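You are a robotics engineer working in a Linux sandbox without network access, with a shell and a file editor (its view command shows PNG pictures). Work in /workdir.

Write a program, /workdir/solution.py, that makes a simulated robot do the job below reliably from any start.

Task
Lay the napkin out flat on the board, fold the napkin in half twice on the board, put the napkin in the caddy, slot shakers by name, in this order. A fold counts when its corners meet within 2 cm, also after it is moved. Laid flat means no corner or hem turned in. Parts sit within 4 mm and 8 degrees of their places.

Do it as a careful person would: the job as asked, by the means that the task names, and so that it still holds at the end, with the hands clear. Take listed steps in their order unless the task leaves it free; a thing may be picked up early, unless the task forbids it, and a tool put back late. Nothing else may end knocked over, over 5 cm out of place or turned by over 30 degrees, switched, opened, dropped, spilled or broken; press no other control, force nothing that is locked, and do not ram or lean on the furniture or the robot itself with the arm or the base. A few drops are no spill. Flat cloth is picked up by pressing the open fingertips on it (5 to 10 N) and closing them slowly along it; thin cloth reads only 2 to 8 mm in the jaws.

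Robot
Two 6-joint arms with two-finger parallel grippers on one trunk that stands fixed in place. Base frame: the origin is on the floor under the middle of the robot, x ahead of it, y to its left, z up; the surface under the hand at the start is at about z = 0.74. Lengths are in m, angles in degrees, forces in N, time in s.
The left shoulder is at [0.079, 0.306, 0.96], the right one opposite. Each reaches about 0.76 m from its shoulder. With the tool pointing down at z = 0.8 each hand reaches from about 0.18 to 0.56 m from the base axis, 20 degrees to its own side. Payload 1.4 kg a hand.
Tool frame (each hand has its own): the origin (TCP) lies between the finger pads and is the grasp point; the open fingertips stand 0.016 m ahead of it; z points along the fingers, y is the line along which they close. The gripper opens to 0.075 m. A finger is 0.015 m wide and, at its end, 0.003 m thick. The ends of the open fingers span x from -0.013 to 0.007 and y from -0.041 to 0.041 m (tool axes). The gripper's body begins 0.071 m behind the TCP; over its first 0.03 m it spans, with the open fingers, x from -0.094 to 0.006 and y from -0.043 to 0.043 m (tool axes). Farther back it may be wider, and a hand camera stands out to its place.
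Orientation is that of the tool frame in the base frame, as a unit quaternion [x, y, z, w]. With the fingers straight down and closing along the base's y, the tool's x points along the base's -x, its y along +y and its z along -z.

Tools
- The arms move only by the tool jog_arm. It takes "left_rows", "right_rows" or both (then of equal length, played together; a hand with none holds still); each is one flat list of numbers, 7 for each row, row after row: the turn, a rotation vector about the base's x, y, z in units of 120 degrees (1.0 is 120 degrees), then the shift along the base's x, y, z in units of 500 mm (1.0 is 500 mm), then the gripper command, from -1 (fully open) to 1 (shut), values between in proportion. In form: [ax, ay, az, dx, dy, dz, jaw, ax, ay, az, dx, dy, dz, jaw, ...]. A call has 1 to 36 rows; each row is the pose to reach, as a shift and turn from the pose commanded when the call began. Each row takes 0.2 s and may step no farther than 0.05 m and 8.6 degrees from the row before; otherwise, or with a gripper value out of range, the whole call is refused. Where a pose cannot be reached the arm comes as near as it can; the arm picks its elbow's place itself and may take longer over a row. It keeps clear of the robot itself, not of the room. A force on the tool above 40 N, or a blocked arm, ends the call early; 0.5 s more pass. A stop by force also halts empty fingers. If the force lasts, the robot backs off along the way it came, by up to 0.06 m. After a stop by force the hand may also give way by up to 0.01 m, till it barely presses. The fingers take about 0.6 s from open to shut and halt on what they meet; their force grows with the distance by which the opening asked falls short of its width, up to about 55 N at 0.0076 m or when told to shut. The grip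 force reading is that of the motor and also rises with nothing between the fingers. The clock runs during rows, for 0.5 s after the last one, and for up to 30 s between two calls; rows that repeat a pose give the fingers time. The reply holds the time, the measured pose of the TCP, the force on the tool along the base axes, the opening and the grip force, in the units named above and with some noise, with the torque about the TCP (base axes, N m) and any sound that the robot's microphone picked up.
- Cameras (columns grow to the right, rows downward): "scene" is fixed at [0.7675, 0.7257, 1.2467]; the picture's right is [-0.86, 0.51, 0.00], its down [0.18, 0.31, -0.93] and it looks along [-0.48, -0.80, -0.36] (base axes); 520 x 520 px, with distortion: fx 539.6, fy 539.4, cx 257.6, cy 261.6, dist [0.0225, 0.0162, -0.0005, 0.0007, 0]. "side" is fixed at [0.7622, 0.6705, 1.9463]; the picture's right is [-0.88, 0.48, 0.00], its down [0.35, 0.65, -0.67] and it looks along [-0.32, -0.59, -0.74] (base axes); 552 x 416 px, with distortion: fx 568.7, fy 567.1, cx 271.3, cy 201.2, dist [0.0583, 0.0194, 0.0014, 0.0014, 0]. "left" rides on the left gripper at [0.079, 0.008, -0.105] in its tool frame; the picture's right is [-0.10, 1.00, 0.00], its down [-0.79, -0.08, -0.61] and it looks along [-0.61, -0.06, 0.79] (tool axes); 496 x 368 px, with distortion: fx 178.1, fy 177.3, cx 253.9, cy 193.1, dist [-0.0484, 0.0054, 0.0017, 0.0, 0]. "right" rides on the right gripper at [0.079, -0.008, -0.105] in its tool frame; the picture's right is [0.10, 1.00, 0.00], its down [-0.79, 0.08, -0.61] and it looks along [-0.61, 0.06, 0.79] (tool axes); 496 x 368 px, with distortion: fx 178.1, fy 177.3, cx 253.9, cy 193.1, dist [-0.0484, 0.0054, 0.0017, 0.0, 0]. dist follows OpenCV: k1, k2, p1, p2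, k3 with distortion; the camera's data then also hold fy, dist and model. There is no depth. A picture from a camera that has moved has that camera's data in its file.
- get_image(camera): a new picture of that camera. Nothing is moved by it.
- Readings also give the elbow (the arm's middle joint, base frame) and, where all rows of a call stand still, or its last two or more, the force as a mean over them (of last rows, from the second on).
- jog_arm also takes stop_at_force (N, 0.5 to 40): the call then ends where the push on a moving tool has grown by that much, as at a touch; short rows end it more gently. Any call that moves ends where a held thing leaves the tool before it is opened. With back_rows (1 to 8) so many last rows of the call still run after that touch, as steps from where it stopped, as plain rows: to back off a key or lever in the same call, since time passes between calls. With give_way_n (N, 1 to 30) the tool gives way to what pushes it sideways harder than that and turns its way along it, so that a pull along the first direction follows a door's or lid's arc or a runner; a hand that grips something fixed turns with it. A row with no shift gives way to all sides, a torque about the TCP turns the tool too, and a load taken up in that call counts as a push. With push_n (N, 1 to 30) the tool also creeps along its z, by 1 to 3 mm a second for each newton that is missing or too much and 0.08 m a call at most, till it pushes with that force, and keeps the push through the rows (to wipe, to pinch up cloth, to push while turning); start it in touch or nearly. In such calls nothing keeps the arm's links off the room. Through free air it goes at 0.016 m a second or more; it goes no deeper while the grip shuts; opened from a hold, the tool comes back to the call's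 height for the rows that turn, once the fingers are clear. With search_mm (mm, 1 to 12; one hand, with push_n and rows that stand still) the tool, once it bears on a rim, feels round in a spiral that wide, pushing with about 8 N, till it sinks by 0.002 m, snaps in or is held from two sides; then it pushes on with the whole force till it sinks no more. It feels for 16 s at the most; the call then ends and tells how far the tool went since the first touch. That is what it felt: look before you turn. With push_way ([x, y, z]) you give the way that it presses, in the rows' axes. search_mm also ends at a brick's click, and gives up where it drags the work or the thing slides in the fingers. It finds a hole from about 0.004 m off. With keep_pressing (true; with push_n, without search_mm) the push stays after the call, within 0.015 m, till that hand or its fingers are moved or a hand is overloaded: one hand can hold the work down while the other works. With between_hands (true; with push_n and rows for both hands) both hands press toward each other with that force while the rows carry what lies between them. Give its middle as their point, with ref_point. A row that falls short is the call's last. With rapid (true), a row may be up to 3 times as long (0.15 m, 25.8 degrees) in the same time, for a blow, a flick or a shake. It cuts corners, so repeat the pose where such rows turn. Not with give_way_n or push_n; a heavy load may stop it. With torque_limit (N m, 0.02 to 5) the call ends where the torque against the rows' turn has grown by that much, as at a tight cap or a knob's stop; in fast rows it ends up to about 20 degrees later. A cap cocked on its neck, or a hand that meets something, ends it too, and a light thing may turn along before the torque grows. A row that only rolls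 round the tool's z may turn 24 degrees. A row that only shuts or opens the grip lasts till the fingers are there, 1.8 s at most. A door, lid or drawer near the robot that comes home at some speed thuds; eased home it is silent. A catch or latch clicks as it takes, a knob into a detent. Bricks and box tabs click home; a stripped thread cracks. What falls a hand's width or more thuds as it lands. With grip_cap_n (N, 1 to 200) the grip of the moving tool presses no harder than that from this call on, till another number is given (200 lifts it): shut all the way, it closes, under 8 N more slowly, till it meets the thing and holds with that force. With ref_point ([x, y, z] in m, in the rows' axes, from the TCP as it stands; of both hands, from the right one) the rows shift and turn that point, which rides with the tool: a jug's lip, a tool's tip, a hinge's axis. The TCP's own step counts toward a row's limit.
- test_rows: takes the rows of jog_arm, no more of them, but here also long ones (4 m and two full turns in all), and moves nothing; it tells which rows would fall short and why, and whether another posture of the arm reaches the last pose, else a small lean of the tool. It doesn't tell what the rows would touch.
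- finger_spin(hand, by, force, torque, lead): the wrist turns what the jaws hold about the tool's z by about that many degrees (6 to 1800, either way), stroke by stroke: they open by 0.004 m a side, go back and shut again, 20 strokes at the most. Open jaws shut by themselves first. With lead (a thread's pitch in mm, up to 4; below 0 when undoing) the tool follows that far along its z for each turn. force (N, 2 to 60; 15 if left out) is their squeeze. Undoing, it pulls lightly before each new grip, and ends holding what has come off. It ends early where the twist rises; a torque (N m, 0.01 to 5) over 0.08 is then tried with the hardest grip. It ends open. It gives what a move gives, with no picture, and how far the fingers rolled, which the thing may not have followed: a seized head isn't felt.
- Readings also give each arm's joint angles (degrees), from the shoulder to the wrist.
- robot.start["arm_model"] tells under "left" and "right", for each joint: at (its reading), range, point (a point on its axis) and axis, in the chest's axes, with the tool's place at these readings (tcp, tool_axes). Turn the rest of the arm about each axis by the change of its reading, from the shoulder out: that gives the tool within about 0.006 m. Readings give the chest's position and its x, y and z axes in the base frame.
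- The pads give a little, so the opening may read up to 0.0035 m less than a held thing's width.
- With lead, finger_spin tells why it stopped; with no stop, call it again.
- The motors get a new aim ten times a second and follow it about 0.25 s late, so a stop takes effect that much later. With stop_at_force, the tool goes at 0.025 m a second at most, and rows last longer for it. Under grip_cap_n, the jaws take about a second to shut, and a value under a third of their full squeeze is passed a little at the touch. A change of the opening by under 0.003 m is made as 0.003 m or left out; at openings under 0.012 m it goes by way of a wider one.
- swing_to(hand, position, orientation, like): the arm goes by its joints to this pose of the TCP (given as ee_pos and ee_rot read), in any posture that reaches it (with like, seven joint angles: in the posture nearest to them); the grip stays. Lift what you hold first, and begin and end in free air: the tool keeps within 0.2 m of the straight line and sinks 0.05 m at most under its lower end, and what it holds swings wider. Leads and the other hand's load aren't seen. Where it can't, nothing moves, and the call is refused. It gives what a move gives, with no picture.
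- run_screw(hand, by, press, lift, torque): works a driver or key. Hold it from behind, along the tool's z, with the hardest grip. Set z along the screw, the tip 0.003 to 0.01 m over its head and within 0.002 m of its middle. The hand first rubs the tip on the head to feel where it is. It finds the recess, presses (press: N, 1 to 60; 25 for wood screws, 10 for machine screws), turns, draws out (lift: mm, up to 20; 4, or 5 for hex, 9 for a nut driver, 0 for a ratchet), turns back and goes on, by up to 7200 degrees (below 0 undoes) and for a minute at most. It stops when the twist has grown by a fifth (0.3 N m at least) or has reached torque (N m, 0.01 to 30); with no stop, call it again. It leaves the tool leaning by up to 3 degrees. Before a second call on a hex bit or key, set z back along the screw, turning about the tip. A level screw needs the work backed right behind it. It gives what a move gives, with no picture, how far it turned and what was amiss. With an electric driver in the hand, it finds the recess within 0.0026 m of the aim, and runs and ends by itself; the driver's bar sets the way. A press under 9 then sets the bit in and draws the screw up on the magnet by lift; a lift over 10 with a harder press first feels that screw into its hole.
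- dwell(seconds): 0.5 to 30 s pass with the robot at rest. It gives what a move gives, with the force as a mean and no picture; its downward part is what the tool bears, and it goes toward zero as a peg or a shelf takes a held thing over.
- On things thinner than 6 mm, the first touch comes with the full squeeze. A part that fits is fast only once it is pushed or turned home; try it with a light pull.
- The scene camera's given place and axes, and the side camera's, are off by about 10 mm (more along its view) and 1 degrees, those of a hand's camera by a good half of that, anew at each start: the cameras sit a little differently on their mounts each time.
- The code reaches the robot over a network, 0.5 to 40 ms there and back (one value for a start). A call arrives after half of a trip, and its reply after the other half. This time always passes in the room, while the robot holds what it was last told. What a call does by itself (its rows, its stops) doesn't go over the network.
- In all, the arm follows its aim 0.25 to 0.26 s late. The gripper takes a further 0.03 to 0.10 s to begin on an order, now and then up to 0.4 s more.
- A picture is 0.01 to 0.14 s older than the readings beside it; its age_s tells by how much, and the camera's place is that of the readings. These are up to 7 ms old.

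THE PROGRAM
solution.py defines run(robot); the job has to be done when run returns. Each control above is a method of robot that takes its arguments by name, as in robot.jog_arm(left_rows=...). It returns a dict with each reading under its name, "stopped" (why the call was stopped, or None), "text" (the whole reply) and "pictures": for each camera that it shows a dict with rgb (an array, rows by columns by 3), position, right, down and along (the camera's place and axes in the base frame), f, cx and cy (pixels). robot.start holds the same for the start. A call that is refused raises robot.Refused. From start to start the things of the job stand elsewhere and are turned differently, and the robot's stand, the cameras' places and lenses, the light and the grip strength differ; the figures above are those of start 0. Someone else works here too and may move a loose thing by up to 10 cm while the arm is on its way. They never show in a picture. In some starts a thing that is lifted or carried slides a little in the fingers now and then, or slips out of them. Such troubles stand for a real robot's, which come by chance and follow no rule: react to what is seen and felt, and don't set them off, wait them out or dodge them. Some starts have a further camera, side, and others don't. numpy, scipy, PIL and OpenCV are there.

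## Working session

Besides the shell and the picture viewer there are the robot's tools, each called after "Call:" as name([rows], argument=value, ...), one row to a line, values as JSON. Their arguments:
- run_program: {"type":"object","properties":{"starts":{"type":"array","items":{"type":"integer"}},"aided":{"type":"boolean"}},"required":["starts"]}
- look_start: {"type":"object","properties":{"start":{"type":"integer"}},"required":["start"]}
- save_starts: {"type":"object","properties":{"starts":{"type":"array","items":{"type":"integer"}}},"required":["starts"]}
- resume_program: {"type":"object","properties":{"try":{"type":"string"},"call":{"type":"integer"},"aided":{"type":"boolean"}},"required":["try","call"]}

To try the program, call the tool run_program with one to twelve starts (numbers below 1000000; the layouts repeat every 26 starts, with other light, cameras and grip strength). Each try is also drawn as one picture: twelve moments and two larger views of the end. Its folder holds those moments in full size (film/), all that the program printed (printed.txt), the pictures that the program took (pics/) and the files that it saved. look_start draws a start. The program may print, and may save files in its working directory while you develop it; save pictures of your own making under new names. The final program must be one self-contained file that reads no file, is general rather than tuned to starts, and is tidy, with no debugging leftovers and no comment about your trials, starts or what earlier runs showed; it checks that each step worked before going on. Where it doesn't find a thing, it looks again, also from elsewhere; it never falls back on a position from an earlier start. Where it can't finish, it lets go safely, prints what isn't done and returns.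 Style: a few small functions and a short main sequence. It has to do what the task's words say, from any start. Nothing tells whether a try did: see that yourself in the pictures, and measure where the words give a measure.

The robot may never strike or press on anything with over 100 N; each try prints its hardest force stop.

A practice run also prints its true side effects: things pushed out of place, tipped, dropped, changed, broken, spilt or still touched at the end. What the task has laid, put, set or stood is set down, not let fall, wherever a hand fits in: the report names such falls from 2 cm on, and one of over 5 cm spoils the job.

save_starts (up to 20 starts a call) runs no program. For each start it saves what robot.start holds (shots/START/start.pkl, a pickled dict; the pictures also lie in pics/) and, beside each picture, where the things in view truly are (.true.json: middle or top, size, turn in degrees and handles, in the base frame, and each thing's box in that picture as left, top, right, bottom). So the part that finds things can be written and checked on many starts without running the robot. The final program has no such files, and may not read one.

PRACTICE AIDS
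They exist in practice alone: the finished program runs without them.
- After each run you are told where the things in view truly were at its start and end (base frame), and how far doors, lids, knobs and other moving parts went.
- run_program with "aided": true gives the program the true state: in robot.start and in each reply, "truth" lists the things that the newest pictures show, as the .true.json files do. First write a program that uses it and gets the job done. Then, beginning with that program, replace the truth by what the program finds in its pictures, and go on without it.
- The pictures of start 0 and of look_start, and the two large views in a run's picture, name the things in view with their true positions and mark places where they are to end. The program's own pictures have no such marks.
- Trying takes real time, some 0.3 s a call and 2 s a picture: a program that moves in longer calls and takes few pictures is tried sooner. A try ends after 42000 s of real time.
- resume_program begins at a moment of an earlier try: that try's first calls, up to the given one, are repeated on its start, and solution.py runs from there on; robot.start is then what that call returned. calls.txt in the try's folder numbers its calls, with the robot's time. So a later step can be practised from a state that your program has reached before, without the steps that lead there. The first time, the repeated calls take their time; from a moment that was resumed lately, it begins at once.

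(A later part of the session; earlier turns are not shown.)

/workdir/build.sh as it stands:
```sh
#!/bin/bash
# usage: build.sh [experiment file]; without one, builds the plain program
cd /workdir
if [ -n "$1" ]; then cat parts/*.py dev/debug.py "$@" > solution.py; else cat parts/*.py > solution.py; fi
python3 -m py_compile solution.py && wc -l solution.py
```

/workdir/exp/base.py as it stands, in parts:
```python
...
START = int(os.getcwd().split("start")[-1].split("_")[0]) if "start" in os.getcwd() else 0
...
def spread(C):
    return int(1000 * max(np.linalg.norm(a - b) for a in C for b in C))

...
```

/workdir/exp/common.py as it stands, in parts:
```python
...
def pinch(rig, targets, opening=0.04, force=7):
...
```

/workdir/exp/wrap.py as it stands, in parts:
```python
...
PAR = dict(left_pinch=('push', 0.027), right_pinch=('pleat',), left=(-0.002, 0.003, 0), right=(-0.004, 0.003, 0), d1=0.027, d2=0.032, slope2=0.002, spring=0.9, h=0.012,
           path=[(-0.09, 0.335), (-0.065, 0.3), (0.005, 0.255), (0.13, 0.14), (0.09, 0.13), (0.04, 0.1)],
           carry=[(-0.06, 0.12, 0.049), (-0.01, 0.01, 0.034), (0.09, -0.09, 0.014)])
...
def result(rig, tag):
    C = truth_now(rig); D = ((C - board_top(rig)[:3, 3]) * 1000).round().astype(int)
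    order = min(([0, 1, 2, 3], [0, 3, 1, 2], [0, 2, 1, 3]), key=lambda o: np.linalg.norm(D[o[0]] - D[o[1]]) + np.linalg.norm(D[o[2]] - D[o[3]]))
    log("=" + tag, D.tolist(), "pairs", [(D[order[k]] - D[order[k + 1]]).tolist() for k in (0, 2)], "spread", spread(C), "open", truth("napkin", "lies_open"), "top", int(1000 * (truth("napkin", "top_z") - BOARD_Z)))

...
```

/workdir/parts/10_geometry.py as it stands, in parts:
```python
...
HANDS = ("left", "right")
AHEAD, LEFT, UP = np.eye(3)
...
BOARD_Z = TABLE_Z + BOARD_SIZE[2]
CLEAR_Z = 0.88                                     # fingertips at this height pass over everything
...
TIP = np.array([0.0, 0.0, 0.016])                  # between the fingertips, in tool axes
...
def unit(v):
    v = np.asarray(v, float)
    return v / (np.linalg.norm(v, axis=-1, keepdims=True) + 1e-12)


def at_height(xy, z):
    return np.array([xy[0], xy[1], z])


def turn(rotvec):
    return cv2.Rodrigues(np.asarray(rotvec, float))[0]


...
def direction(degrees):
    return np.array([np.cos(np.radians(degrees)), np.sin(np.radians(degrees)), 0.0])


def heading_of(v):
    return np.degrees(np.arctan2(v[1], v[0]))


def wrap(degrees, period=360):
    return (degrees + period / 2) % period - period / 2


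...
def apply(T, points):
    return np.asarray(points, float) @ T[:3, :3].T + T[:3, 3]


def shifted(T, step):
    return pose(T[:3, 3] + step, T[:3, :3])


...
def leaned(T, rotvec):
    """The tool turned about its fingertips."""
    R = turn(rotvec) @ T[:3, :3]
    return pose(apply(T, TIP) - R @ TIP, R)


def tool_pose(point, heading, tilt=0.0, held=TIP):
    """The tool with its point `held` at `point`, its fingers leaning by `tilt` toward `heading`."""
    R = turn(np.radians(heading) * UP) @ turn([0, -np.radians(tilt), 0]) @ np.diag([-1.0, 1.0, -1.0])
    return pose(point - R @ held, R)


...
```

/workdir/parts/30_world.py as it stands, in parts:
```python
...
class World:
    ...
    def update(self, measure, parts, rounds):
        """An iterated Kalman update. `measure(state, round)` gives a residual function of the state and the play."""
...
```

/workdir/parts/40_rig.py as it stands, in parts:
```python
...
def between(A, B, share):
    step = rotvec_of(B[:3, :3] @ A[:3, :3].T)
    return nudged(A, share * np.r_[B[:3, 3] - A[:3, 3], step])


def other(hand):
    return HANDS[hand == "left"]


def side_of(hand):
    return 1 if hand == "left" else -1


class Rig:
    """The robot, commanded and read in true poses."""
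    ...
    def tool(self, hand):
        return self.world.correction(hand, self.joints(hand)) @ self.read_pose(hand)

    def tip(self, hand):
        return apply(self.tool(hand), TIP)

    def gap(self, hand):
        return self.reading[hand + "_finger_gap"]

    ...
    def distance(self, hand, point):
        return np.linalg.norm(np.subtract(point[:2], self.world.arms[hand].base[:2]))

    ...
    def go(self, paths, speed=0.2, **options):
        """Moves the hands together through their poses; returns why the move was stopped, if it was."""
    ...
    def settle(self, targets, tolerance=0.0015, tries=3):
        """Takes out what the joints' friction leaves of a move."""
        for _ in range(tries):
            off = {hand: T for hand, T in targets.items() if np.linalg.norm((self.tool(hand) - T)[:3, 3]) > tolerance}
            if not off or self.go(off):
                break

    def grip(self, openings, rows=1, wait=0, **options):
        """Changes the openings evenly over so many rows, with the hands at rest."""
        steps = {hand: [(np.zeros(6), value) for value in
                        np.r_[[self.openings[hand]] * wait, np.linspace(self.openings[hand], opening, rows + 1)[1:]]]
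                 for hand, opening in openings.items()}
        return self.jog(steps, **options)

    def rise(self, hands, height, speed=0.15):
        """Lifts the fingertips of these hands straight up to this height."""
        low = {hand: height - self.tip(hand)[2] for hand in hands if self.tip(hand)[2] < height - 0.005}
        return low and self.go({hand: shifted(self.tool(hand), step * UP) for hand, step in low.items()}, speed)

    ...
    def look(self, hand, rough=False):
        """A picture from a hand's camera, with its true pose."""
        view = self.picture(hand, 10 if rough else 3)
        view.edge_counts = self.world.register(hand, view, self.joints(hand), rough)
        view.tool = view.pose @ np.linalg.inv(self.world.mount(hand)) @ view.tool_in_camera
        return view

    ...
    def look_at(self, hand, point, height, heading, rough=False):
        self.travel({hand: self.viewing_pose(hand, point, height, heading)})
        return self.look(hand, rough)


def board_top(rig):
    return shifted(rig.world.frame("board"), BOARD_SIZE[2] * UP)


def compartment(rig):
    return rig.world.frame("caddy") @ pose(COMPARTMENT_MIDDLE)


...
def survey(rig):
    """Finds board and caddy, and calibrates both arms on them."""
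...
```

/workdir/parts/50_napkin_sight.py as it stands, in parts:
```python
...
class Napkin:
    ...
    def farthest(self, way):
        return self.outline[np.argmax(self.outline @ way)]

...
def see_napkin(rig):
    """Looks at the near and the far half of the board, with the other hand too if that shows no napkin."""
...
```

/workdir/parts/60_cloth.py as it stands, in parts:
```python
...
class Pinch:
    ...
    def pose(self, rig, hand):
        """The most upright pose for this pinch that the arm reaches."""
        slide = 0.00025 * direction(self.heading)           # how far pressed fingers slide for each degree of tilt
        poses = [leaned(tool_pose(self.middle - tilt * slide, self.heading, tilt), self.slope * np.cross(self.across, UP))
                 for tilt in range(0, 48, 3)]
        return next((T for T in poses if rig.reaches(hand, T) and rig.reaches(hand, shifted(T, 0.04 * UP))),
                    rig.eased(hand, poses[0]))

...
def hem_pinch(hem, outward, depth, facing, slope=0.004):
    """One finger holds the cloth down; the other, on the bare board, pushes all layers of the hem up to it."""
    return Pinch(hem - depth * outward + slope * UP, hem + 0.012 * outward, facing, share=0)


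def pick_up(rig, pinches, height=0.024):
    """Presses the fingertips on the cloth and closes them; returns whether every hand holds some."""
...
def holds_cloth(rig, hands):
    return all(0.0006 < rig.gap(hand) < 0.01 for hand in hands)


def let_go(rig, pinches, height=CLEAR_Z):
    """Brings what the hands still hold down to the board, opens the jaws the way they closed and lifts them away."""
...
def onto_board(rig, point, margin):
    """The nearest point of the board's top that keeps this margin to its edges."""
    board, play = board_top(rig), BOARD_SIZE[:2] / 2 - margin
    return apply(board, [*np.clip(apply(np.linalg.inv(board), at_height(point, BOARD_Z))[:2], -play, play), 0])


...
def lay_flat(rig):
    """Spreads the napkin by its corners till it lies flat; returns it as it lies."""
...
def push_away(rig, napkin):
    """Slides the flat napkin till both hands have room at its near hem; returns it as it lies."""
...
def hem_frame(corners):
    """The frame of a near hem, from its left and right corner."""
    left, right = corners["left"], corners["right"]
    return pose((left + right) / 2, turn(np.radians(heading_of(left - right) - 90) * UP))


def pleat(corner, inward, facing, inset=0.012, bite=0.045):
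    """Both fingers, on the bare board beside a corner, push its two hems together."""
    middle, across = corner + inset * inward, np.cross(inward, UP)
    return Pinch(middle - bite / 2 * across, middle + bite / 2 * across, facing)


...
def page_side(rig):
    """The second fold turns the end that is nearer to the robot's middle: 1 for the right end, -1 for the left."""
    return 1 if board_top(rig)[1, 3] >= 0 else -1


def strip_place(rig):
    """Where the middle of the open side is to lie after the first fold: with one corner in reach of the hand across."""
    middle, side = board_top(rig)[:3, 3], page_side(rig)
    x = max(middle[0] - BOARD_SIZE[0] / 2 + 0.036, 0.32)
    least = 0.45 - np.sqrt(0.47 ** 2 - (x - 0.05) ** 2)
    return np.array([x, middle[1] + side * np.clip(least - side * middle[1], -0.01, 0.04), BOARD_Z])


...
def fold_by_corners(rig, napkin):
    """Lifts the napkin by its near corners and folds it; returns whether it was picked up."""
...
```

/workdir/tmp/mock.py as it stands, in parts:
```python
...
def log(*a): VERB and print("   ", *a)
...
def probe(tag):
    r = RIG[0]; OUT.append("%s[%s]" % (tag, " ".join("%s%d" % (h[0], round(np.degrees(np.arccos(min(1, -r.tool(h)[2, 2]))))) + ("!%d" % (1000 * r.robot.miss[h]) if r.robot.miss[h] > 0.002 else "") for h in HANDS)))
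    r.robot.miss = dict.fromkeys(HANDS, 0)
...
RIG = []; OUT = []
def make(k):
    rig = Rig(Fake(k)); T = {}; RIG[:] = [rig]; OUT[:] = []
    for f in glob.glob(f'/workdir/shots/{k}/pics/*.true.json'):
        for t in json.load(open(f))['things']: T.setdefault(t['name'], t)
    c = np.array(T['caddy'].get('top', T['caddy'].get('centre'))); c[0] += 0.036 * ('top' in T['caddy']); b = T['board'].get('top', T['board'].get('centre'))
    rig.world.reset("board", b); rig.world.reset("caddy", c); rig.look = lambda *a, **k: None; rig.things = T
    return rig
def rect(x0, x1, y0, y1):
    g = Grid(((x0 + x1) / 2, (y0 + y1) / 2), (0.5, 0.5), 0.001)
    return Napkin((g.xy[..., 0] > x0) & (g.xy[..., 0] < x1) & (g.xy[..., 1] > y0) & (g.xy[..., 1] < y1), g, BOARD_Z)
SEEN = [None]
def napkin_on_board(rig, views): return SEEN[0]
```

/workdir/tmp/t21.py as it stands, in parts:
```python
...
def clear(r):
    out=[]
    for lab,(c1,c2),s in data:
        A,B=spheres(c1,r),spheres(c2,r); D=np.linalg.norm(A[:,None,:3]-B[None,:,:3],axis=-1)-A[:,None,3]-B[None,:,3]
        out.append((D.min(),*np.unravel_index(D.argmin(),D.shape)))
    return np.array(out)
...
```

```bash
cd /workdir; cat > exp/p14.py <<'E'
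def grip_on(rig, hand, pinch, corner, hem):
    inset = (pinch.middle + pinch.drift * pinch.bite - corner) @ hem[:3, :3] * [1, 1, 0]
    R = hem[:3, :3].T @ rig.tool(hand)[:3, :3]
    return pose(inset - R @ TIP, R)
def drape2(rig, hem, grips, width, place, V):
    low, top = hem @ pose([0.04, 0, 0.15]), place @ pose([-0.09, 0, 0.335])
    frames = [between(low, top, t) for t in (0, 0.25, 0.5, 0.75, 1)]
    later = [place @ pose([x, 0, z]) for x, z in V.get("steps", [(-0.065, 0.3), (0.005, 0.255), (0.13, 0.14), (0.09, 0.115)])]
    for tag, F in (("top2", frames), ("laid2", later)):
        stop = rig.go({hand: [f @ shifted(T, side_of(hand) * width / 2 * LEFT) for f in F] for hand, T in grips.items()}, 0.1); probe(tag)
        if stop: log("stop", stop)
    return holds_cloth(rig, HANDS)
def lay2(rig, grips, place, V):
    yaw = heading_of(place[:3, 0])
    for steps in ([(0.06, 0.095), (0.03, 0.07)], [(0.012, 0.035), (0, 0.014)]):
        seen = napkin_on_board(rig, [rig.look(hand) for hand in HANDS])
        below = {hand: seen.farthest(direction(yaw + 135 * side_of(hand))) for hand in HANDS}
        hem = hem_frame(below)[:3, :3]
        log("below", [((c - board_top(rig)[:3, 3])[:2] * 1000).round().tolist() for c in below.values()], "wished", ((place - board_top(rig))[:2, 3] * 1000).round())
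        paths = {hand: [pose(below[hand], hem) @ shifted(T, [x - 0.003, 0, z]) for x, z in steps] for hand, T in grips.items()}
        rig.go(paths, 0.06)
    rig.settle({hand: path[-1] for hand, path in paths.items()}); probe("placed2")
def pick_up_f(rig, pinches, height, force):
    global pressing
    old = pressing; pressing = lambda n: old(force)
    try: return pick_up(rig, pinches, height)
    finally: pressing = old
def fold_again(rig, strip, V):
    s = page_side(rig)
    near_hand = "left" if s > 0 else "right"; far_hand = other(near_hand)
    for attempt, (inset, bite, force) in enumerate(V.get("A", [(0.014, 0.055, 10), (0.02, 0.07, 10), (0.02, 0.07, 13)])):
        C = strip.corners
        corners = dict(zip((near_hand, far_hand), (C[2], C[3]) if s > 0 else (C[1], C[0])))
        hem = hem_frame(corners); yaw = heading_of(hem[:3, 0])
        pa = pleat(corners[near_hand], direction(yaw - 45 * s), 45 * s, inset, bite)
        pe = hem_pinch(corners[far_hand], -direction(yaw + 45 * s), V.get("d", 0.032), 45 * s, 0.002)
        pinches = {near_hand: pa, far_hand: pe}
        ok = pick_up_f(rig, {near_hand: pa}, 0.014, force); probe("heldA")
        if ok and rig.gap(near_hand) >= 0.0019:
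            grips = {near_hand: grip_on(rig, near_hand, pa, corners[near_hand], hem)}
            T = leaned(tool_pose(at_height(pa.middle, BOARD_Z + 0.01), pa.heading), np.cross(direction(-25 * s), UP) * np.radians(V.get("lean", 30)))
            rig.go({near_hand: T}, 0.1)
            if pick_up(rig, {far_hand: pe}, 0.012): break
        let_go(rig, pinches); TAG[0] = "strip"; strip = see_napkin(rig); result(rig, "again"); TAG[0] = "fold2"
    else: return None
    probe("heldE")
    grips = {hand: grip_on(rig, hand, pinch, corners[hand], hem) for hand, pinch in pinches.items()}
    R = hem[:3, :3].T @ tool_pose(np.zeros(3), pe.heading)[:3, :3]
    grips[far_hand] = pose(apply(grips[far_hand], TIP) - R @ TIP, R)
    B = board_top(rig)[:3, 3]; turned = s * V.get("yaw", 0)
    middle = onto_board(rig, np.array([0.41, 0, BOARD_Z]), 0.115)
    place = pose(middle - 0.055 * direction(turned), turn(np.radians(turned) * UP))
    if drape2(rig, hem, grips, min(np.linalg.norm(corners["left"] - corners["right"]), 0.155), place, V):
        lay2(rig, grips, place, V)
    let_go(rig, pinches)
    return turned + 135 * s
def carry(rig, napkin, opened, V):
    kind = V.get("carry", "closed")
    angle = opened + 180 if kind == "closed" else opened
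    corner = napkin.corners[np.argmax((napkin.corners - napkin.middle) @ direction(angle))]
    out = unit(corner - napkin.middle); way = direction(45 + 90 * round((heading_of(out) - 45) / 90))
    middle = compartment(rig)[:3, 3]; end = middle + 0.1 * way; end[0] = max(end[0], 0.235)
    hand = min(HANDS, key=lambda hand: max(rig.distance(hand, corner), rig.distance(hand, end)))
    if kind == "closed": pinch = hem_pinch(corner, out, 0.035, 45 if out[0] * out[1] < 0 else -45)
    else: pinch = pleat(corner, -out, 45 if out[0] * out[1] > 0 else -45, *V.get("P", (0.018, 0.065)))
    log("carry", kind, hand, round(heading_of(out)), round(pinch.heading))
    ok = pick_up_f(rig, {hand: pinch}, 0.024, 10); probe("heldC")
    if ok:
        heading = pinch.heading + wrap(heading_of(way) - heading_of(out))
        if V.get("hang"):
            start = at_height(rig.tip(hand), BOARD_Z)
            path = [start - 0.04 * out + 0.12 * UP, start - 0.1 * out + 0.25 * UP] + [end - a * way + z * UP for a, z in ((0.24, 0.27), (0.2, 0.2), (0.09, 0.14), (0.03, 0.07), (0, 0.014))]
            rig.go({hand: [tool_pose(p, h) for p, h in zip(path, [pinch.heading] * 2 + [heading])]}, 0.12); probe("hung")
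            rig.go({hand: [tool_pose(p, heading) for p in path[3:]]}, 0.08)
        else:
            sx = np.sign(way[0])
            path = [at_height(rig.tip(hand), 0.79)] + list(apply(compartment(rig), [(-0.04 * sx, 0.12, 0.049), (-0.0 * sx, 0.01, 0.034)])) + [end + 0.014 * UP]
            rig.go({hand: [tool_pose(p, h) for p, h in zip(path, (pinch.heading, heading - 25 * sx, heading - 10 * sx, heading))]}, 0.08)
        probe("carried")
    rig.grip({hand: 0.04}, rows=4); rig.rise([hand], CLEAR_Z, 0.1); rig.busy.clear()
    v = rig.look_at(hand, middle, 0.97, 0); note(rig, "caddy", [v], None, middle)
VARIANTS = {2290: dict(), 2316: dict(carry="open", hang=1), 2342: dict(yaw=90, carry="open"), 2368: dict(yaw=45, carry="open", hang=1, P=(0.024, 0.075)), 2394: dict(lean=22, d=0.027), 2420: dict(hang=1),
            1989: dict(carry="open"), 2015: dict(yaw=90), 2041: dict(carry="open", P=(0.024, 0.075)), 1988: dict(carry="open"), 2014: dict(carry="open", hang=1), 1957: dict(carry="open", yaw=20)}
def experiment(robot):
    V = VARIANTS[START]; PAR.update(left=(0.002, 0.011, 0), right=(-0.005, 0.001, 0)); log("V", V); CAP[0] = 200
    rig = Rig(robot); survey(rig); RIG[:] = [rig]
    n = lay_flat(rig); log("FLAT"); CAP[0] = 350
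    while not fold_by_corners(rig, push_away(rig, n)): n = lay_flat(rig)
    TAG[0] = "strip"; n = see_napkin(rig); result(rig, "strip")
    TAG[0] = "fold2"; opened = fold_again(rig, n, V); TAG[0] = "square"; n = see_napkin(rig); result(rig, "square")
    if opened is not None and spread(truth("napkin", "own_corners")) < 60:
        TAG[0] = "carry"; carry(rig, n, opened, V); result(rig, "caddy")
E
cat > tmp/mk14.py <<'E'
exec(open('/workdir/tmp/mock.py').read())
exec(open('/workdir/exp/p14.py').read())
def truth(*a): return np.zeros((4,3))
def note(*a): pass
TAG=[0]
_d=drape2
def drape2(rig, hem, grips, width, place, V):
    c=apply(place,[0.055,0,0]); SEEN[0]=rect(c[0]-0.078,c[0]+0.078,c[1]-0.078,c[1]+0.078); return _d(rig, hem, grips, width, place, V)
for k in map(int, sys.argv[2:]):
    rig = make(k); V = eval("dict(%s)" % sys.argv[1]); B = board_top(rig)[:3, 3]
    p = strip_place(rig)
    strip = rect(p[0], p[0] + 0.15, p[1] - 0.158, p[1] + 0.158)
    o=fold_again(rig, strip, V); carry(rig, SEEN[0], o, V); print(k, B[:2], p[:2], "%.0fs" % rig.robot.t, *OUT)
E
python3 tmp/mk14.py '' 2 5 14 9; python3 tmp/mk14.py 'carry="open"' 13 12 7 23 4 1; python3 tmp/mk14.py 'yaw=90,carry="open"' 2;  python3 tmp/mk14.py 'yaw=90' 13; python3 tmp/mk14.py 'yaw=45,carry="open",hang=1' 2 12; python3 tmp/mk14.py 'hang=1' 2; for s in 1989 2015 2041 1988 2014 1957 2290; do echo -n "$((s%26)) "; done
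```

```text
2 [0.515 0.082] [0.361 0.098] 62s heldA[l0 r0] heldE[l30 r9] top2[l39 r21] laid2[l32 r6] placed2[l30 r0] heldC[l0 r10] carried[l0 r0]
5 [0.359 0.344] [0.32  0.334] 67s heldA[l0 r0] heldE[l30 r33] top2[l42 r36] laid2[l27 r33] placed2[l30 r12] heldC[l5 r0] carried[l0 r0]
14 [0.402 0.197] [0.32  0.187] 63s heldA[l0 r0] heldE[l30 r12] top2[l43 r24] laid2[l30 r12] placed2[l30 r0] heldC[l0 r19] carried[l0 r0]
9 [0.441 0.137] [0.32  0.127] 62s heldA[l0 r0] heldE[l30 r7] top2[l40 r21] laid2[l30 r6] placed2[l30 r0] heldC[l0 r10] carried[l0 r0]
13 [ 0.44 -0.26] [ 0.32 -0.25] 64s heldA[l0 r0] heldE[l21 r30] top2[l27 r46] laid2[l21 r29] placed2[l0 r30] heldC[l0 r0] carried[l0 r0]
12 [ 0.509 -0.205] [ 0.355 -0.195] 64s heldA[l0 r0] heldE[l18 r30] top2[l24 r42] laid2[l18 r30] placed2[l0 r30] heldC[l0 r0] carried[l0 r0]
7 [ 0.409 -0.005] [ 0.32  -0.045] 61s heldA[l0 r0] heldE[l3 r30] top2[l21 r38] laid2[l0 r30] placed2[l0 r30] heldC[l0 r0] carried[l0 r0]
23 [ 0.346 -0.262] [ 0.32  -0.252] 65s heldA[l0 r0] heldE[l21 r30] top2[l27 r46] laid2[l21 r29] placed2[l0 r30] heldC[l0 r0] carried[l0 r0]
4 [ 0.344 -0.21 ] [ 0.32 -0.2 ] 63s heldA[l0 r0] heldE[l15 r30] top2[l24 r44] laid2[l15 r30] placed2[l0 r30] heldC[l0 r0] carried[l0 r0]
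1 [ 0.502 -0.015] [ 0.348 -0.055] 61s heldA[l0 r0] heldE[l4 r30] top2[l21 r38] laid2[l3 r31] placed2[l0 r30] heldC[l0 r0] carried[l0 r0]
2 [0.515 0.082] [0.361 0.098] 65s heldA[l0 r0] heldE[l30 r9] top2[l38 r33] laid2[l30 r24] placed2[l30 r6] heldC[l0 r0] carried[l0 r0]
13 [ 0.44 -0.26] [ 0.32 -0.25] 65s heldA[l0 r0] heldE[l21 r30] top2[l45 r30] laid2[l48 r30] placed2[l24 r30] heldC[l0 r5] carried[l0 r12]
2 [0.515 0.082] [0.361 0.098] 67s heldA[l0 r0] heldE[l30 r9] top2[l30 r24] laid2[l30 r21] placed2[l30 r0] heldC[l0 r0] hung[l0 r27] carried[l0 r0]
12 [ 0.509 -0.205] [ 0.355 -0.195] 69s heldA[l0 r0] heldE[l18 r30] top2[l30 r30] laid2[l36 r30] placed2[l18 r30] heldC[l0 r0] hung[l0 r27] carried[l0 r0]
2 [0.515 0.082] [0.361 0.098] 66s heldA[l0 r0] heldE[l30 r9] top2[l39 r21] laid2[l32 r6] placed2[l30 r0] heldC[l0 r10] hung[l0 r6] carried[l0 r0]
13 13 13 12 12 7 2 
```

```bash
cd /workdir; ./build.sh exp/base.py exp/wrap.py exp/p14.py
```

```text
1603 solution.py
```

Call:
run_program(starts=[2290,2316,2342,2368,2394,2420,1989,2015,2041,1988,2014,1957], aided=true)

```text
start 2290: the program ran to its end; ended at 217 s after 151 calls; force stops 0; side effects: none; picture: runs/107_start2290/film.png
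truly, at the start (base frame, m): napkin middle [0.481, 0.127, 0.775], its own corners [[0.637, 0.094, 0.763], [0.554, 0.27, 0.763], [0.365, 0.101, 0.765], [0.424, -0.023, 0.763]], 45% lying open; board top [0.515, 0.082, 0.762], turned -90.0 degrees; caddy top [0.453, -0.27, 0.746], turned -90.0 degrees; cheese shaker middle [0.625, 0.341, 0.788], turned 95.0 degrees; chili shaker middle [0.319, 0.401, 0.778], turned -155.0 degrees; basil shaker middle [0.598, 0.429, 0.788], turned 10.0 degrees; garlic shaker middle [0.419, 0.372, 0.788], turned -5.0 degrees; fennel shaker middle [0.486, 0.45, 0.788], turned 114.0 degrees; board middle [0.515, 0.082, 0.751], turned -90.0 degrees; caddy middle [0.489, -0.27, 0.755], turned -90.0 degrees; shaker stand middle [0.518, 0.405, 0.753], turned -88.0 degrees
truly, at the end (base frame, m): napkin middle [0.459, -0.24, 0.749], its own corners [[0.403, -0.161, 0.743], [0.391, -0.163, 0.741], [0.419, -0.137, 0.743], [0.403, -0.167, 0.756]], 26% lying open; board top [0.515, 0.082, 0.762], turned -90.0 degrees; caddy top [0.549, -0.433, 0.746], turned -81.0 degrees; cheese shaker middle [0.625, 0.341, 0.788], turned 95.0 degrees; chili shaker middle [0.319, 0.401, 0.778], turned -155.0 degrees; basil shaker middle [0.598, 0.429, 0.788], turned 10.0 degrees; garlic shaker middle [0.419, 0.372, 0.788], turned -5.0 degrees; fennel shaker middle [0.486, 0.45, 0.788], turned 114.0 degrees; caddy middle [0.585, -0.427, 0.755], turned -81.0 degrees; shaker stand middle [0.518, 0.405, 0.753], turned -88.0 degrees; board middle [0.515, 0.082, 0.751], turned -90.0 degrees

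start 2316: the program ran to its end; ended at 235 s after 155 calls; force stops 0; side effects: none; picture: runs/107_start2316/film.png
truly, at the start (base frame, m): napkin middle [0.481, 0.127, 0.775], its own corners [[0.637, 0.095, 0.763], [0.554, 0.27, 0.763], [0.365, 0.101, 0.765], [0.424, -0.023, 0.763]], 45% lying open; board top [0.515, 0.082, 0.762], turned -90.0 degrees; caddy top [0.453, -0.27, 0.746], turned -90.0 degrees; cheese shaker middle [0.625, 0.342, 0.788], turned 95.0 degrees; chili shaker middle [0.319, 0.401, 0.778], turned -155.0 degrees; basil shaker middle [0.598, 0.429, 0.788], turned 10.0 degrees; garlic shaker middle [0.419, 0.372, 0.788], turned -5.0 degrees; fennel shaker middle [0.486, 0.45, 0.788], turned 114.0 degrees; board middle [0.515, 0.082, 0.751], turned -90.0 degrees; caddy middle [0.489, -0.27, 0.755], turned -90.0 degrees; shaker stand middle [0.518, 0.405, 0.753], turned -88.0 degrees
truly, at the end (base frame, m): napkin middle [0.476, -0.303, 0.76], its own corners [[0.368, -0.196, 0.747], [0.492, -0.3, 0.749], [0.588, -0.256, 0.775], [0.367, -0.196, 0.76]], 31% lying open; board top [0.515, 0.082, 0.762], turned -90.0 degrees; caddy top [0.453, -0.27, 0.746], turned -90.0 degrees; cheese shaker middle [0.625, 0.342, 0.788], turned 95.0 degrees; chili shaker middle [0.319, 0.401, 0.778], turned -155.0 degrees; basil shaker middle [0.598, 0.429, 0.788], turned 10.0 degrees; garlic shaker middle [0.419, 0.372, 0.788], turned -5.0 degrees; fennel shaker middle [0.486, 0.45, 0.788], turned 114.0 degrees; caddy middle [0.489, -0.27, 0.755], turned -90.0 degrees; shaker stand middle [0.518, 0.405, 0.753], turned -88.0 degrees; board middle [0.515, 0.082, 0.751], turned -90.0 degrees

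start 2342: the program ran to its end; ended at 225 s after 149 calls; force stops 0; side effects: none; picture: runs/107_start2342/film.png
truly, at the start (base frame, m): napkin middle [0.481, 0.127, 0.775], its own corners [[0.637, 0.094, 0.763], [0.554, 0.27, 0.763], [0.365, 0.101, 0.765], [0.424, -0.023, 0.763]], 45% lying open; board top [0.515, 0.082, 0.762], turned -90.0 degrees; caddy top [0.453, -0.27, 0.746], turned -90.0 degrees; cheese shaker middle [0.625, 0.341, 0.788], turned 95.0 degrees; chili shaker middle [0.319, 0.401, 0.778], turned -155.0 degrees; basil shaker middle [0.598, 0.429, 0.788], turned 10.0 degrees; garlic shaker middle [0.419, 0.372, 0.788], turned -5.0 degrees; fennel shaker middle [0.486, 0.45, 0.788], turned 114.0 degrees; board middle [0.515, 0.082, 0.751], turned -90.0 degrees; shaker stand middle [0.518, 0.405, 0.753], turned -88.0 degrees; caddy middle [0.489, -0.27, 0.755], turned -90.0 degrees
truly, at the end (base frame, m): napkin middle [0.427, -0.265, 0.753], its own corners [[0.38, -0.352, 0.749], [0.396, -0.339, 0.746], [0.38, -0.355, 0.769], [0.394, -0.345, 0.784]], 23% lying open; board top [0.515, 0.082, 0.762], turned -90.0 degrees; caddy top [0.452, -0.27, 0.746], turned -90.0 degrees; cheese shaker middle [0.625, 0.341, 0.788], turned 95.0 degrees; chili shaker middle [0.319, 0.401, 0.778], turned -155.0 degrees; basil shaker middle [0.598, 0.429, 0.788], turned 10.0 degrees; garlic shaker middle [0.419, 0.372, 0.788], turned -5.0 degrees; fennel shaker middle [0.486, 0.45, 0.788], turned 114.0 degrees; caddy middle [0.489, -0.27, 0.755], turned -90.0 degrees; shaker stand middle [0.518, 0.405, 0.753], turned -88.0 degrees; board middle [0.515, 0.082, 0.751], turned -90.0 degrees

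start 2368: the program ran to its end; ended at 203 s after 134 calls; force stops 0; side effects: none; picture: runs/107_start2368/film.png
truly, at the start (base frame, m): napkin middle [0.481, 0.127, 0.775], its own corners [[0.637, 0.094, 0.763], [0.554, 0.27, 0.763], [0.365, 0.101, 0.765], [0.424, -0.023, 0.763]], 45% lying open; board top [0.515, 0.082, 0.762], turned -90.0 degrees; caddy top [0.453, -0.27, 0.746], turned -90.0 degrees; cheese shaker middle [0.625, 0.341, 0.788], turned 95.0 degrees; chili shaker middle [0.319, 0.401, 0.778], turned -155.0 degrees; basil shaker middle [0.598, 0.429, 0.788], turned 10.0 degrees; garlic shaker middle [0.419, 0.372, 0.788], turned -5.0 degrees; fennel shaker middle [0.486, 0.45, 0.788], turned 114.0 degrees; board middle [0.515, 0.082, 0.751], turned -90.0 degrees; caddy middle [0.489, -0.27, 0.755], turned -90.0 degrees; shaker stand middle [0.518, 0.405, 0.753], turned -88.0 degrees
truly, at the end (base frame, m): napkin middle [0.411, 0.038, 0.769], its own corners [[0.325, 0.077, 0.777], [0.318, -0.001, 0.763], [0.313, 0.078, 0.772], [0.322, 0.083, 0.785]], 28% lying open; board top [0.515, 0.082, 0.762], turned -90.0 degrees; caddy top [0.453, -0.27, 0.746], turned -90.0 degrees; cheese shaker middle [0.625, 0.341, 0.788], turned 95.0 degrees; chili shaker middle [0.319, 0.401, 0.778], turned -155.0 degrees; basil shaker middle [0.598, 0.429, 0.788], turned 10.0 degrees; garlic shaker middle [0.419, 0.372, 0.788], turned -5.0 degrees; fennel shaker middle [0.486, 0.45, 0.788], turned 114.0 degrees; board middle [0.515, 0.082, 0.751], turned -90.0 degrees; shaker stand middle [0.518, 0.405, 0.753], turned -88.0 degrees; caddy middle [0.489, -0.27, 0.755], turned -90.0 degrees

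start 2394: the program ran to its end; ended at 204 s after 137 calls; force stops 0; side effects: none; picture: runs/107_start2394/film.png
truly, at the start (base frame, m): napkin middle [0.481, 0.127, 0.775], its own corners [[0.637, 0.095, 0.763], [0.554, 0.27, 0.763], [0.365, 0.101, 0.765], [0.424, -0.023, 0.763]], 45% lying open; board top [0.515, 0.082, 0.762], turned -90.0 degrees; caddy top [0.453, -0.27, 0.746], turned -90.0 degrees; cheese shaker middle [0.625, 0.342, 0.788], turned 95.0 degrees; chili shaker middle [0.319, 0.401, 0.778], turned -155.0 degrees; basil shaker middle [0.598, 0.429, 0.788], turned 10.0 degrees; garlic shaker middle [0.419, 0.372, 0.788], turned -5.0 degrees; fennel shaker middle [0.486, 0.45, 0.788], turned 114.0 degrees; board middle [0.515, 0.082, 0.751], turned -90.0 degrees; caddy middle [0.489, -0.27, 0.755], turned -90.0 degrees; shaker stand middle [0.518, 0.405, 0.753], turned -88.0 degrees
truly, at the end (base frame, m): napkin middle [0.391, -0.03, 0.769], its own corners [[0.441, -0.047, 0.773], [0.274, -0.143, 0.745], [0.362, 0.105, 0.769], [0.335, 0.089, 0.763]], 36% lying open; board top [0.515, 0.082, 0.762], turned -90.0 degrees; caddy top [0.453, -0.27, 0.746], turned -90.0 degrees; cheese shaker middle [0.625, 0.342, 0.788], turned 95.0 degrees; chili shaker middle [0.319, 0.401, 0.778], turned -155.0 degrees; basil shaker middle [0.598, 0.429, 0.788], turned 10.0 degrees; garlic shaker middle [0.419, 0.372, 0.788], turned -5.0 degrees; fennel shaker middle [0.486, 0.45, 0.788], turned 114.0 degrees; board middle [0.515, 0.082, 0.751], turned -90.0 degrees; shaker stand middle [0.518, 0.405, 0.753], turned -88.0 degrees; caddy middle [0.489, -0.27, 0.755], turned -90.0 degrees

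start 2420: the program ran to its end; ended at 227 s after 149 calls; force stops 0; side effects: none; picture: runs/107_start2420/film.png
truly, at the start (base frame, m): napkin middle [0.481, 0.127, 0.775], its own corners [[0.637, 0.094, 0.763], [0.554, 0.27, 0.763], [0.365, 0.101, 0.765], [0.424, -0.023, 0.763]], 45% lying open; board top [0.515, 0.082, 0.762], turned -90.0 degrees; caddy top [0.453, -0.27, 0.746], turned -90.0 degrees; cheese shaker middle [0.625, 0.341, 0.788], turned 95.0 degrees; chili shaker middle [0.319, 0.401, 0.778], turned -155.0 degrees; basil shaker middle [0.598, 0.429, 0.788], turned 10.0 degrees; garlic shaker middle [0.419, 0.372, 0.788], turned -5.0 degrees; fennel shaker middle [0.486, 0.45, 0.788], turned 114.0 degrees; board middle [0.515, 0.082, 0.751], turned -90.0 degrees; shaker stand middle [0.518, 0.405, 0.753], turned -88.0 degrees; caddy middle [0.489, -0.27, 0.755], turned -90.0 degrees
truly, at the end (base frame, m): napkin middle [0.437, -0.298, 0.756], its own corners [[0.349, -0.242, 0.752], [0.338, -0.263, 0.755], [0.345, -0.245, 0.751], [0.353, -0.23, 0.75]], 25% lying open; board top [0.515, 0.082, 0.762], turned -90.0 degrees; caddy top [0.453, -0.27, 0.746], turned -90.0 degrees; cheese shaker middle [0.625, 0.341, 0.788], turned 95.0 degrees; chili shaker middle [0.319, 0.401, 0.778], turned -155.0 degrees; basil shaker middle [0.598, 0.429, 0.788], turned 10.0 degrees; garlic shaker middle [0.419, 0.372, 0.788], turned -5.0 degrees; fennel shaker middle [0.486, 0.45, 0.788], turned 114.0 degrees; caddy middle [0.489, -0.27, 0.755], turned -90.0 degrees; shaker stand middle [0.518, 0.405, 0.753], turned -88.0 degrees; board middle [0.515, 0.082, 0.751], turned -90.0 degrees

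start 1989: the program ran to its end; ended at 278 s after 200 calls; force stops 0; side effects: none; picture: runs/107_start1989/film.png
truly, at the start (base frame, m): napkin middle [0.485, -0.249, 0.775], its own corners [[0.631, -0.287, 0.775], [0.559, -0.107, 0.763], [0.364, -0.266, 0.763], [0.414, -0.396, 0.763]], 45% lying open; board top [0.44, -0.26, 0.762], turned -90.0 degrees; caddy top [0.403, -0.62, 0.746], turned -90.0 degrees; cheese shaker middle [0.613, 0.032, 0.778], turned -3.0 degrees; chili shaker middle [0.294, 0.038, 0.788], turned -175.0 degrees; basil shaker middle [0.501, 0.108, 0.788], turned -110.0 degrees; garlic shaker middle [0.396, 0.016, 0.788], turned -109.0 degrees; fennel shaker middle [0.419, 0.124, 0.788], turned -2.0 degrees; board middle [0.44, -0.26, 0.751], turned -90.0 degrees; shaker stand middle [0.421, 0.095, 0.753], turned -81.0 degrees
truly, at the end (base frame, m): napkin middle [0.384, -0.615, 0.76], its own corners [[0.307, -0.698, 0.753], [0.333, -0.698, 0.768], [0.341, -0.709, 0.756], [0.448, -0.516, 0.749]], 25% lying open; board top [0.44, -0.26, 0.762], turned -90.0 degrees; caddy top [0.402, -0.62, 0.746], turned -90.0 degrees; cheese shaker middle [0.613, 0.032, 0.778], turned -3.0 degrees; chili shaker middle [0.294, 0.038, 0.788], turned -175.0 degrees; basil shaker middle [0.501, 0.108, 0.788], turned -110.0 degrees; garlic shaker middle [0.396, 0.016, 0.788], turned -109.0 degrees; fennel shaker middle [0.419, 0.124, 0.788], turned -2.0 degrees; caddy middle [0.439, -0.62, 0.755], turned -90.0 degrees; board middle [0.44, -0.26, 0.751], turned -90.0 degrees

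start 2015: the program ran to its end; ended at 246 s after 186 calls; force stops 0; side effects: none; picture: runs/107_start2015/film.png
truly, at the start (base frame, m): napkin middle [0.485, -0.249, 0.775], its own corners [[0.631, -0.287, 0.775], [0.559, -0.107, 0.763], [0.364, -0.266, 0.763], [0.414, -0.396, 0.763]], 45% lying open; board top [0.44, -0.26, 0.762], turned -90.0 degrees; caddy top [0.403, -0.62, 0.746], turned -90.0 degrees; cheese shaker middle [0.613, 0.032, 0.778], turned -3.0 degrees; chili shaker middle [0.294, 0.038, 0.788], turned -175.0 degrees; basil shaker middle [0.501, 0.108, 0.788], turned -110.0 degrees; garlic shaker middle [0.396, 0.016, 0.788], turned -109.0 degrees; fennel shaker middle [0.419, 0.124, 0.788], turned -2.0 degrees; board middle [0.44, -0.26, 0.751], turned -90.0 degrees; shaker stand middle [0.421, 0.095, 0.753], turned -81.0 degrees; caddy middle [0.439, -0.62, 0.755], turned -90.0 degrees
truly, at the end (base frame, m): napkin middle [0.399, -0.203, 0.771], its own corners [[0.344, -0.106, 0.763], [0.357, -0.116, 0.765], [0.358, -0.113, 0.769], [0.309, -0.165, 0.768]], 26% lying open; board top [0.44, -0.26, 0.762], turned -90.0 degrees; caddy top [0.403, -0.62, 0.746], turned -90.0 degrees; cheese shaker middle [0.613, 0.032, 0.778], turned -3.0 degrees; chili shaker middle [0.294, 0.038, 0.788], turned -175.0 degrees; basil shaker middle [0.501, 0.108, 0.788], turned -110.0 degrees; garlic shaker middle [0.396, 0.016, 0.788], turned -109.0 degrees; fennel shaker middle [0.419, 0.124, 0.788], turned -2.0 degrees; board middle [0.44, -0.26, 0.751], turned -90.0 degrees; caddy middle [0.439, -0.62, 0.755], turned -90.0 degrees; shaker stand middle [0.421, 0.095, 0.753], turned -81.0 degrees

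start 2041: the program ran to its end; ended at 246 s after 183 calls; force stops 0; side effects: none; picture: runs/107_start2041/film.png
truly, at the start (base frame, m): napkin middle [0.485, -0.249, 0.775], its own corners [[0.631, -0.287, 0.775], [0.559, -0.107, 0.763], [0.364, -0.266, 0.763], [0.414, -0.396, 0.763]], 45% lying open; board top [0.44, -0.26, 0.762], turned -90.0 degrees; caddy top [0.403, -0.62, 0.746], turned -90.0 degrees; cheese shaker middle [0.613, 0.032, 0.778], turned -3.0 degrees; chili shaker middle [0.294, 0.038, 0.788], turned -175.0 degrees; basil shaker middle [0.501, 0.108, 0.788], turned -110.0 degrees; garlic shaker middle [0.396, 0.016, 0.788], turned -109.0 degrees; fennel shaker middle [0.419, 0.124, 0.788], turned -2.0 degrees; board middle [0.44, -0.26, 0.751], turned -90.0 degrees; shaker stand middle [0.421, 0.095, 0.753], turned -81.0 degrees
truly, at the end (base frame, m): napkin middle [0.449, -0.118, 0.776], its own corners [[0.345, -0.094, 0.763], [0.461, -0.079, 0.769], [0.401, -0.151, 0.763], [0.47, -0.23, 0.774]], 23% lying open; board top [0.44, -0.26, 0.762], turned -90.0 degrees; caddy top [0.403, -0.62, 0.746], turned -90.0 degrees; cheese shaker middle [0.613, 0.032, 0.778], turned -3.0 degrees; chili shaker middle [0.294, 0.038, 0.788], turned -175.0 degrees; basil shaker middle [0.501, 0.108, 0.788], turned -110.0 degrees; garlic shaker middle [0.384, 0.034, 0.788], turned -110.0 degrees; fennel shaker middle [0.419, 0.124, 0.788], turned -2.0 degrees; board middle [0.44, -0.26, 0.751], turned -90.0 degrees; shaker stand middle [0.421, 0.095, 0.753], turned -81.0 degrees; caddy middle [0.439, -0.62, 0.755], turned -90.0 degrees

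start 1988: the program ran to its end; ended at 251 s after 180 calls; force stops 0; side effects: none; picture: runs/107_start1988/film.png
truly, at the start (base frame, m): napkin middle [0.54, -0.223, 0.775], its own corners [[0.684, -0.269, 0.776], [0.621, -0.086, 0.763], [0.422, -0.236, 0.763], [0.463, -0.364, 0.763]], 44% lying open; board top [0.509, -0.205, 0.762], turned -90.0 degrees; caddy top [0.453, -0.57, 0.746], turned -90.0 degrees; cheese shaker middle [0.634, 0.085, 0.788], turned 60.0 degrees; chili shaker middle [0.331, 0.137, 0.778], turned -65.0 degrees; basil shaker middle [0.643, 0.159, 0.788], turned -4.0 degrees; garlic shaker middle [0.459, 0.07, 0.788], turned 27.0 degrees; fennel shaker middle [0.48, 0.173, 0.788], turned 136.0 degrees; board middle [0.509, -0.205, 0.751], turned -90.0 degrees; shaker stand middle [0.537, 0.142, 0.753], turned -86.0 degrees
truly, at the end (base frame, m): napkin middle [0.439, -0.104, 0.771], its own corners [[0.284, -0.052, 0.746], [0.498, -0.072, 0.772], [0.402, -0.198, 0.763], [0.435, -0.242, 0.779]], 36% lying open; board top [0.509, -0.205, 0.762], turned -90.0 degrees; caddy top [0.453, -0.57, 0.746], turned -90.0 degrees; cheese shaker middle [0.634, 0.085, 0.788], turned 60.0 degrees; chili shaker middle [0.331, 0.137, 0.778], turned -65.0 degrees; basil shaker middle [0.643, 0.159, 0.788], turned -4.0 degrees; garlic shaker middle [0.459, 0.07, 0.788], turned 27.0 degrees; fennel shaker middle [0.48, 0.173, 0.788], turned 136.0 degrees; board middle [0.509, -0.205, 0.751], turned -90.0 degrees; shaker stand middle [0.537, 0.142, 0.753], turned -86.0 degrees; caddy middle [0.489, -0.57, 0.755], turned -90.0 degrees

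start 2014: the program ran to its end; ended at 195 s after 132 calls; force stops 0; side effects: none; picture: runs/107_start2014/film.png
truly, at the start (base frame, m): napkin middle [0.54, -0.223, 0.775], its own corners [[0.684, -0.269, 0.776], [0.621, -0.086, 0.763], [0.422, -0.236, 0.763], [0.463, -0.364, 0.763]], 44% lying open; board top [0.509, -0.205, 0.762], turned -90.0 degrees; caddy top [0.453, -0.57, 0.746], turned -90.0 degrees; cheese shaker middle [0.634, 0.085, 0.788], turned 60.0 degrees; chili shaker middle [0.331, 0.137, 0.778], turned -65.0 degrees; basil shaker middle [0.643, 0.159, 0.788], turned -4.0 degrees; garlic shaker middle [0.459, 0.07, 0.788], turned 27.0 degrees; fennel shaker middle [0.48, 0.173, 0.788], turned 136.0 degrees; board middle [0.509, -0.205, 0.751], turned -90.0 degrees; shaker stand middle [0.537, 0.142, 0.753], turned -86.0 degrees
truly, at the end (base frame, m): napkin middle [0.445, -0.153, 0.771], its own corners [[0.337, -0.199, 0.763], [0.353, -0.19, 0.778], [0.353, -0.204, 0.772], [0.393, -0.236, 0.773]], 27% lying open; board top [0.509, -0.205, 0.762], turned -90.0 degrees; caddy top [0.453, -0.57, 0.746], turned -90.0 degrees; cheese shaker middle [0.634, 0.085, 0.788], turned 60.0 degrees; chili shaker middle [0.331, 0.137, 0.778], turned -65.0 degrees; basil shaker middle [0.643, 0.159, 0.788], turned -4.0 degrees; garlic shaker middle [0.459, 0.07, 0.788], turned 27.0 degrees; fennel shaker middle [0.48, 0.173, 0.788], turned 136.0 degrees; board middle [0.509, -0.205, 0.751], turned -90.0 degrees; shaker stand middle [0.537, 0.142, 0.753], turned -86.0 degrees; caddy middle [0.489, -0.57, 0.755], turned -90.0 degrees

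start 1957: the program ran to its end; ended at 313 s after 223 calls; force stops 0; side effects: none; picture: runs/107_start1957/film.png
truly, at the start (base frame, m): napkin middle [0.411, 0.032, 0.775], its own corners [[0.547, -0.046, 0.777], [0.526, 0.146, 0.763], [0.293, 0.043, 0.763], [0.308, -0.086, 0.763]], 43% lying open; board top [0.409, -0.005, 0.762], turned -90.0 degrees; caddy top [0.353, -0.37, 0.746], turned -90.0 degrees; cheese shaker middle [0.482, 0.283, 0.788], turned 172.0 degrees; chili shaker middle [0.281, 0.364, 0.788], turned -1.0 degrees; basil shaker middle [0.501, 0.371, 0.788], turned 93.0 degrees; garlic shaker middle [0.351, 0.264, 0.788], turned 51.0 degrees; fennel shaker middle [0.422, 0.321, 0.788], turned 15.0 degrees; board middle [0.409, -0.005, 0.751], turned -90.0 degrees; shaker stand middle [0.411, 0.341, 0.753], turned -86.0 degrees; caddy middle [0.389, -0.37, 0.755], turned -90.0 degrees
truly, at the end (base frame, m): napkin middle [0.395, 0.021, 0.766], its own corners [[0.332, -0.149, 0.763], [0.315, 0.145, 0.763], [0.307, 0.158, 0.763], [0.327, -0.133, 0.763]], 49% lying open; board top [0.409, -0.005, 0.762], turned -90.0 degrees; caddy top [0.353, -0.37, 0.746], turned -90.0 degrees; cheese shaker middle [0.482, 0.283, 0.788], turned 172.0 degrees; chili shaker middle [0.281, 0.364, 0.788], turned -1.0 degrees; basil shaker middle [0.501, 0.371, 0.788], turned 93.0 degrees; garlic shaker middle [0.351, 0.264, 0.788], turned 51.0 degrees; fennel shaker middle [0.422, 0.321, 0.788], turned 15.0 degrees; board middle [0.409, -0.005, 0.751], turned -90.0 degrees; shaker stand middle [0.411, 0.341, 0.753], turned -86.0 degrees; caddy middle [0.389, -0.37, 0.755], turned -90.0 degrees
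```

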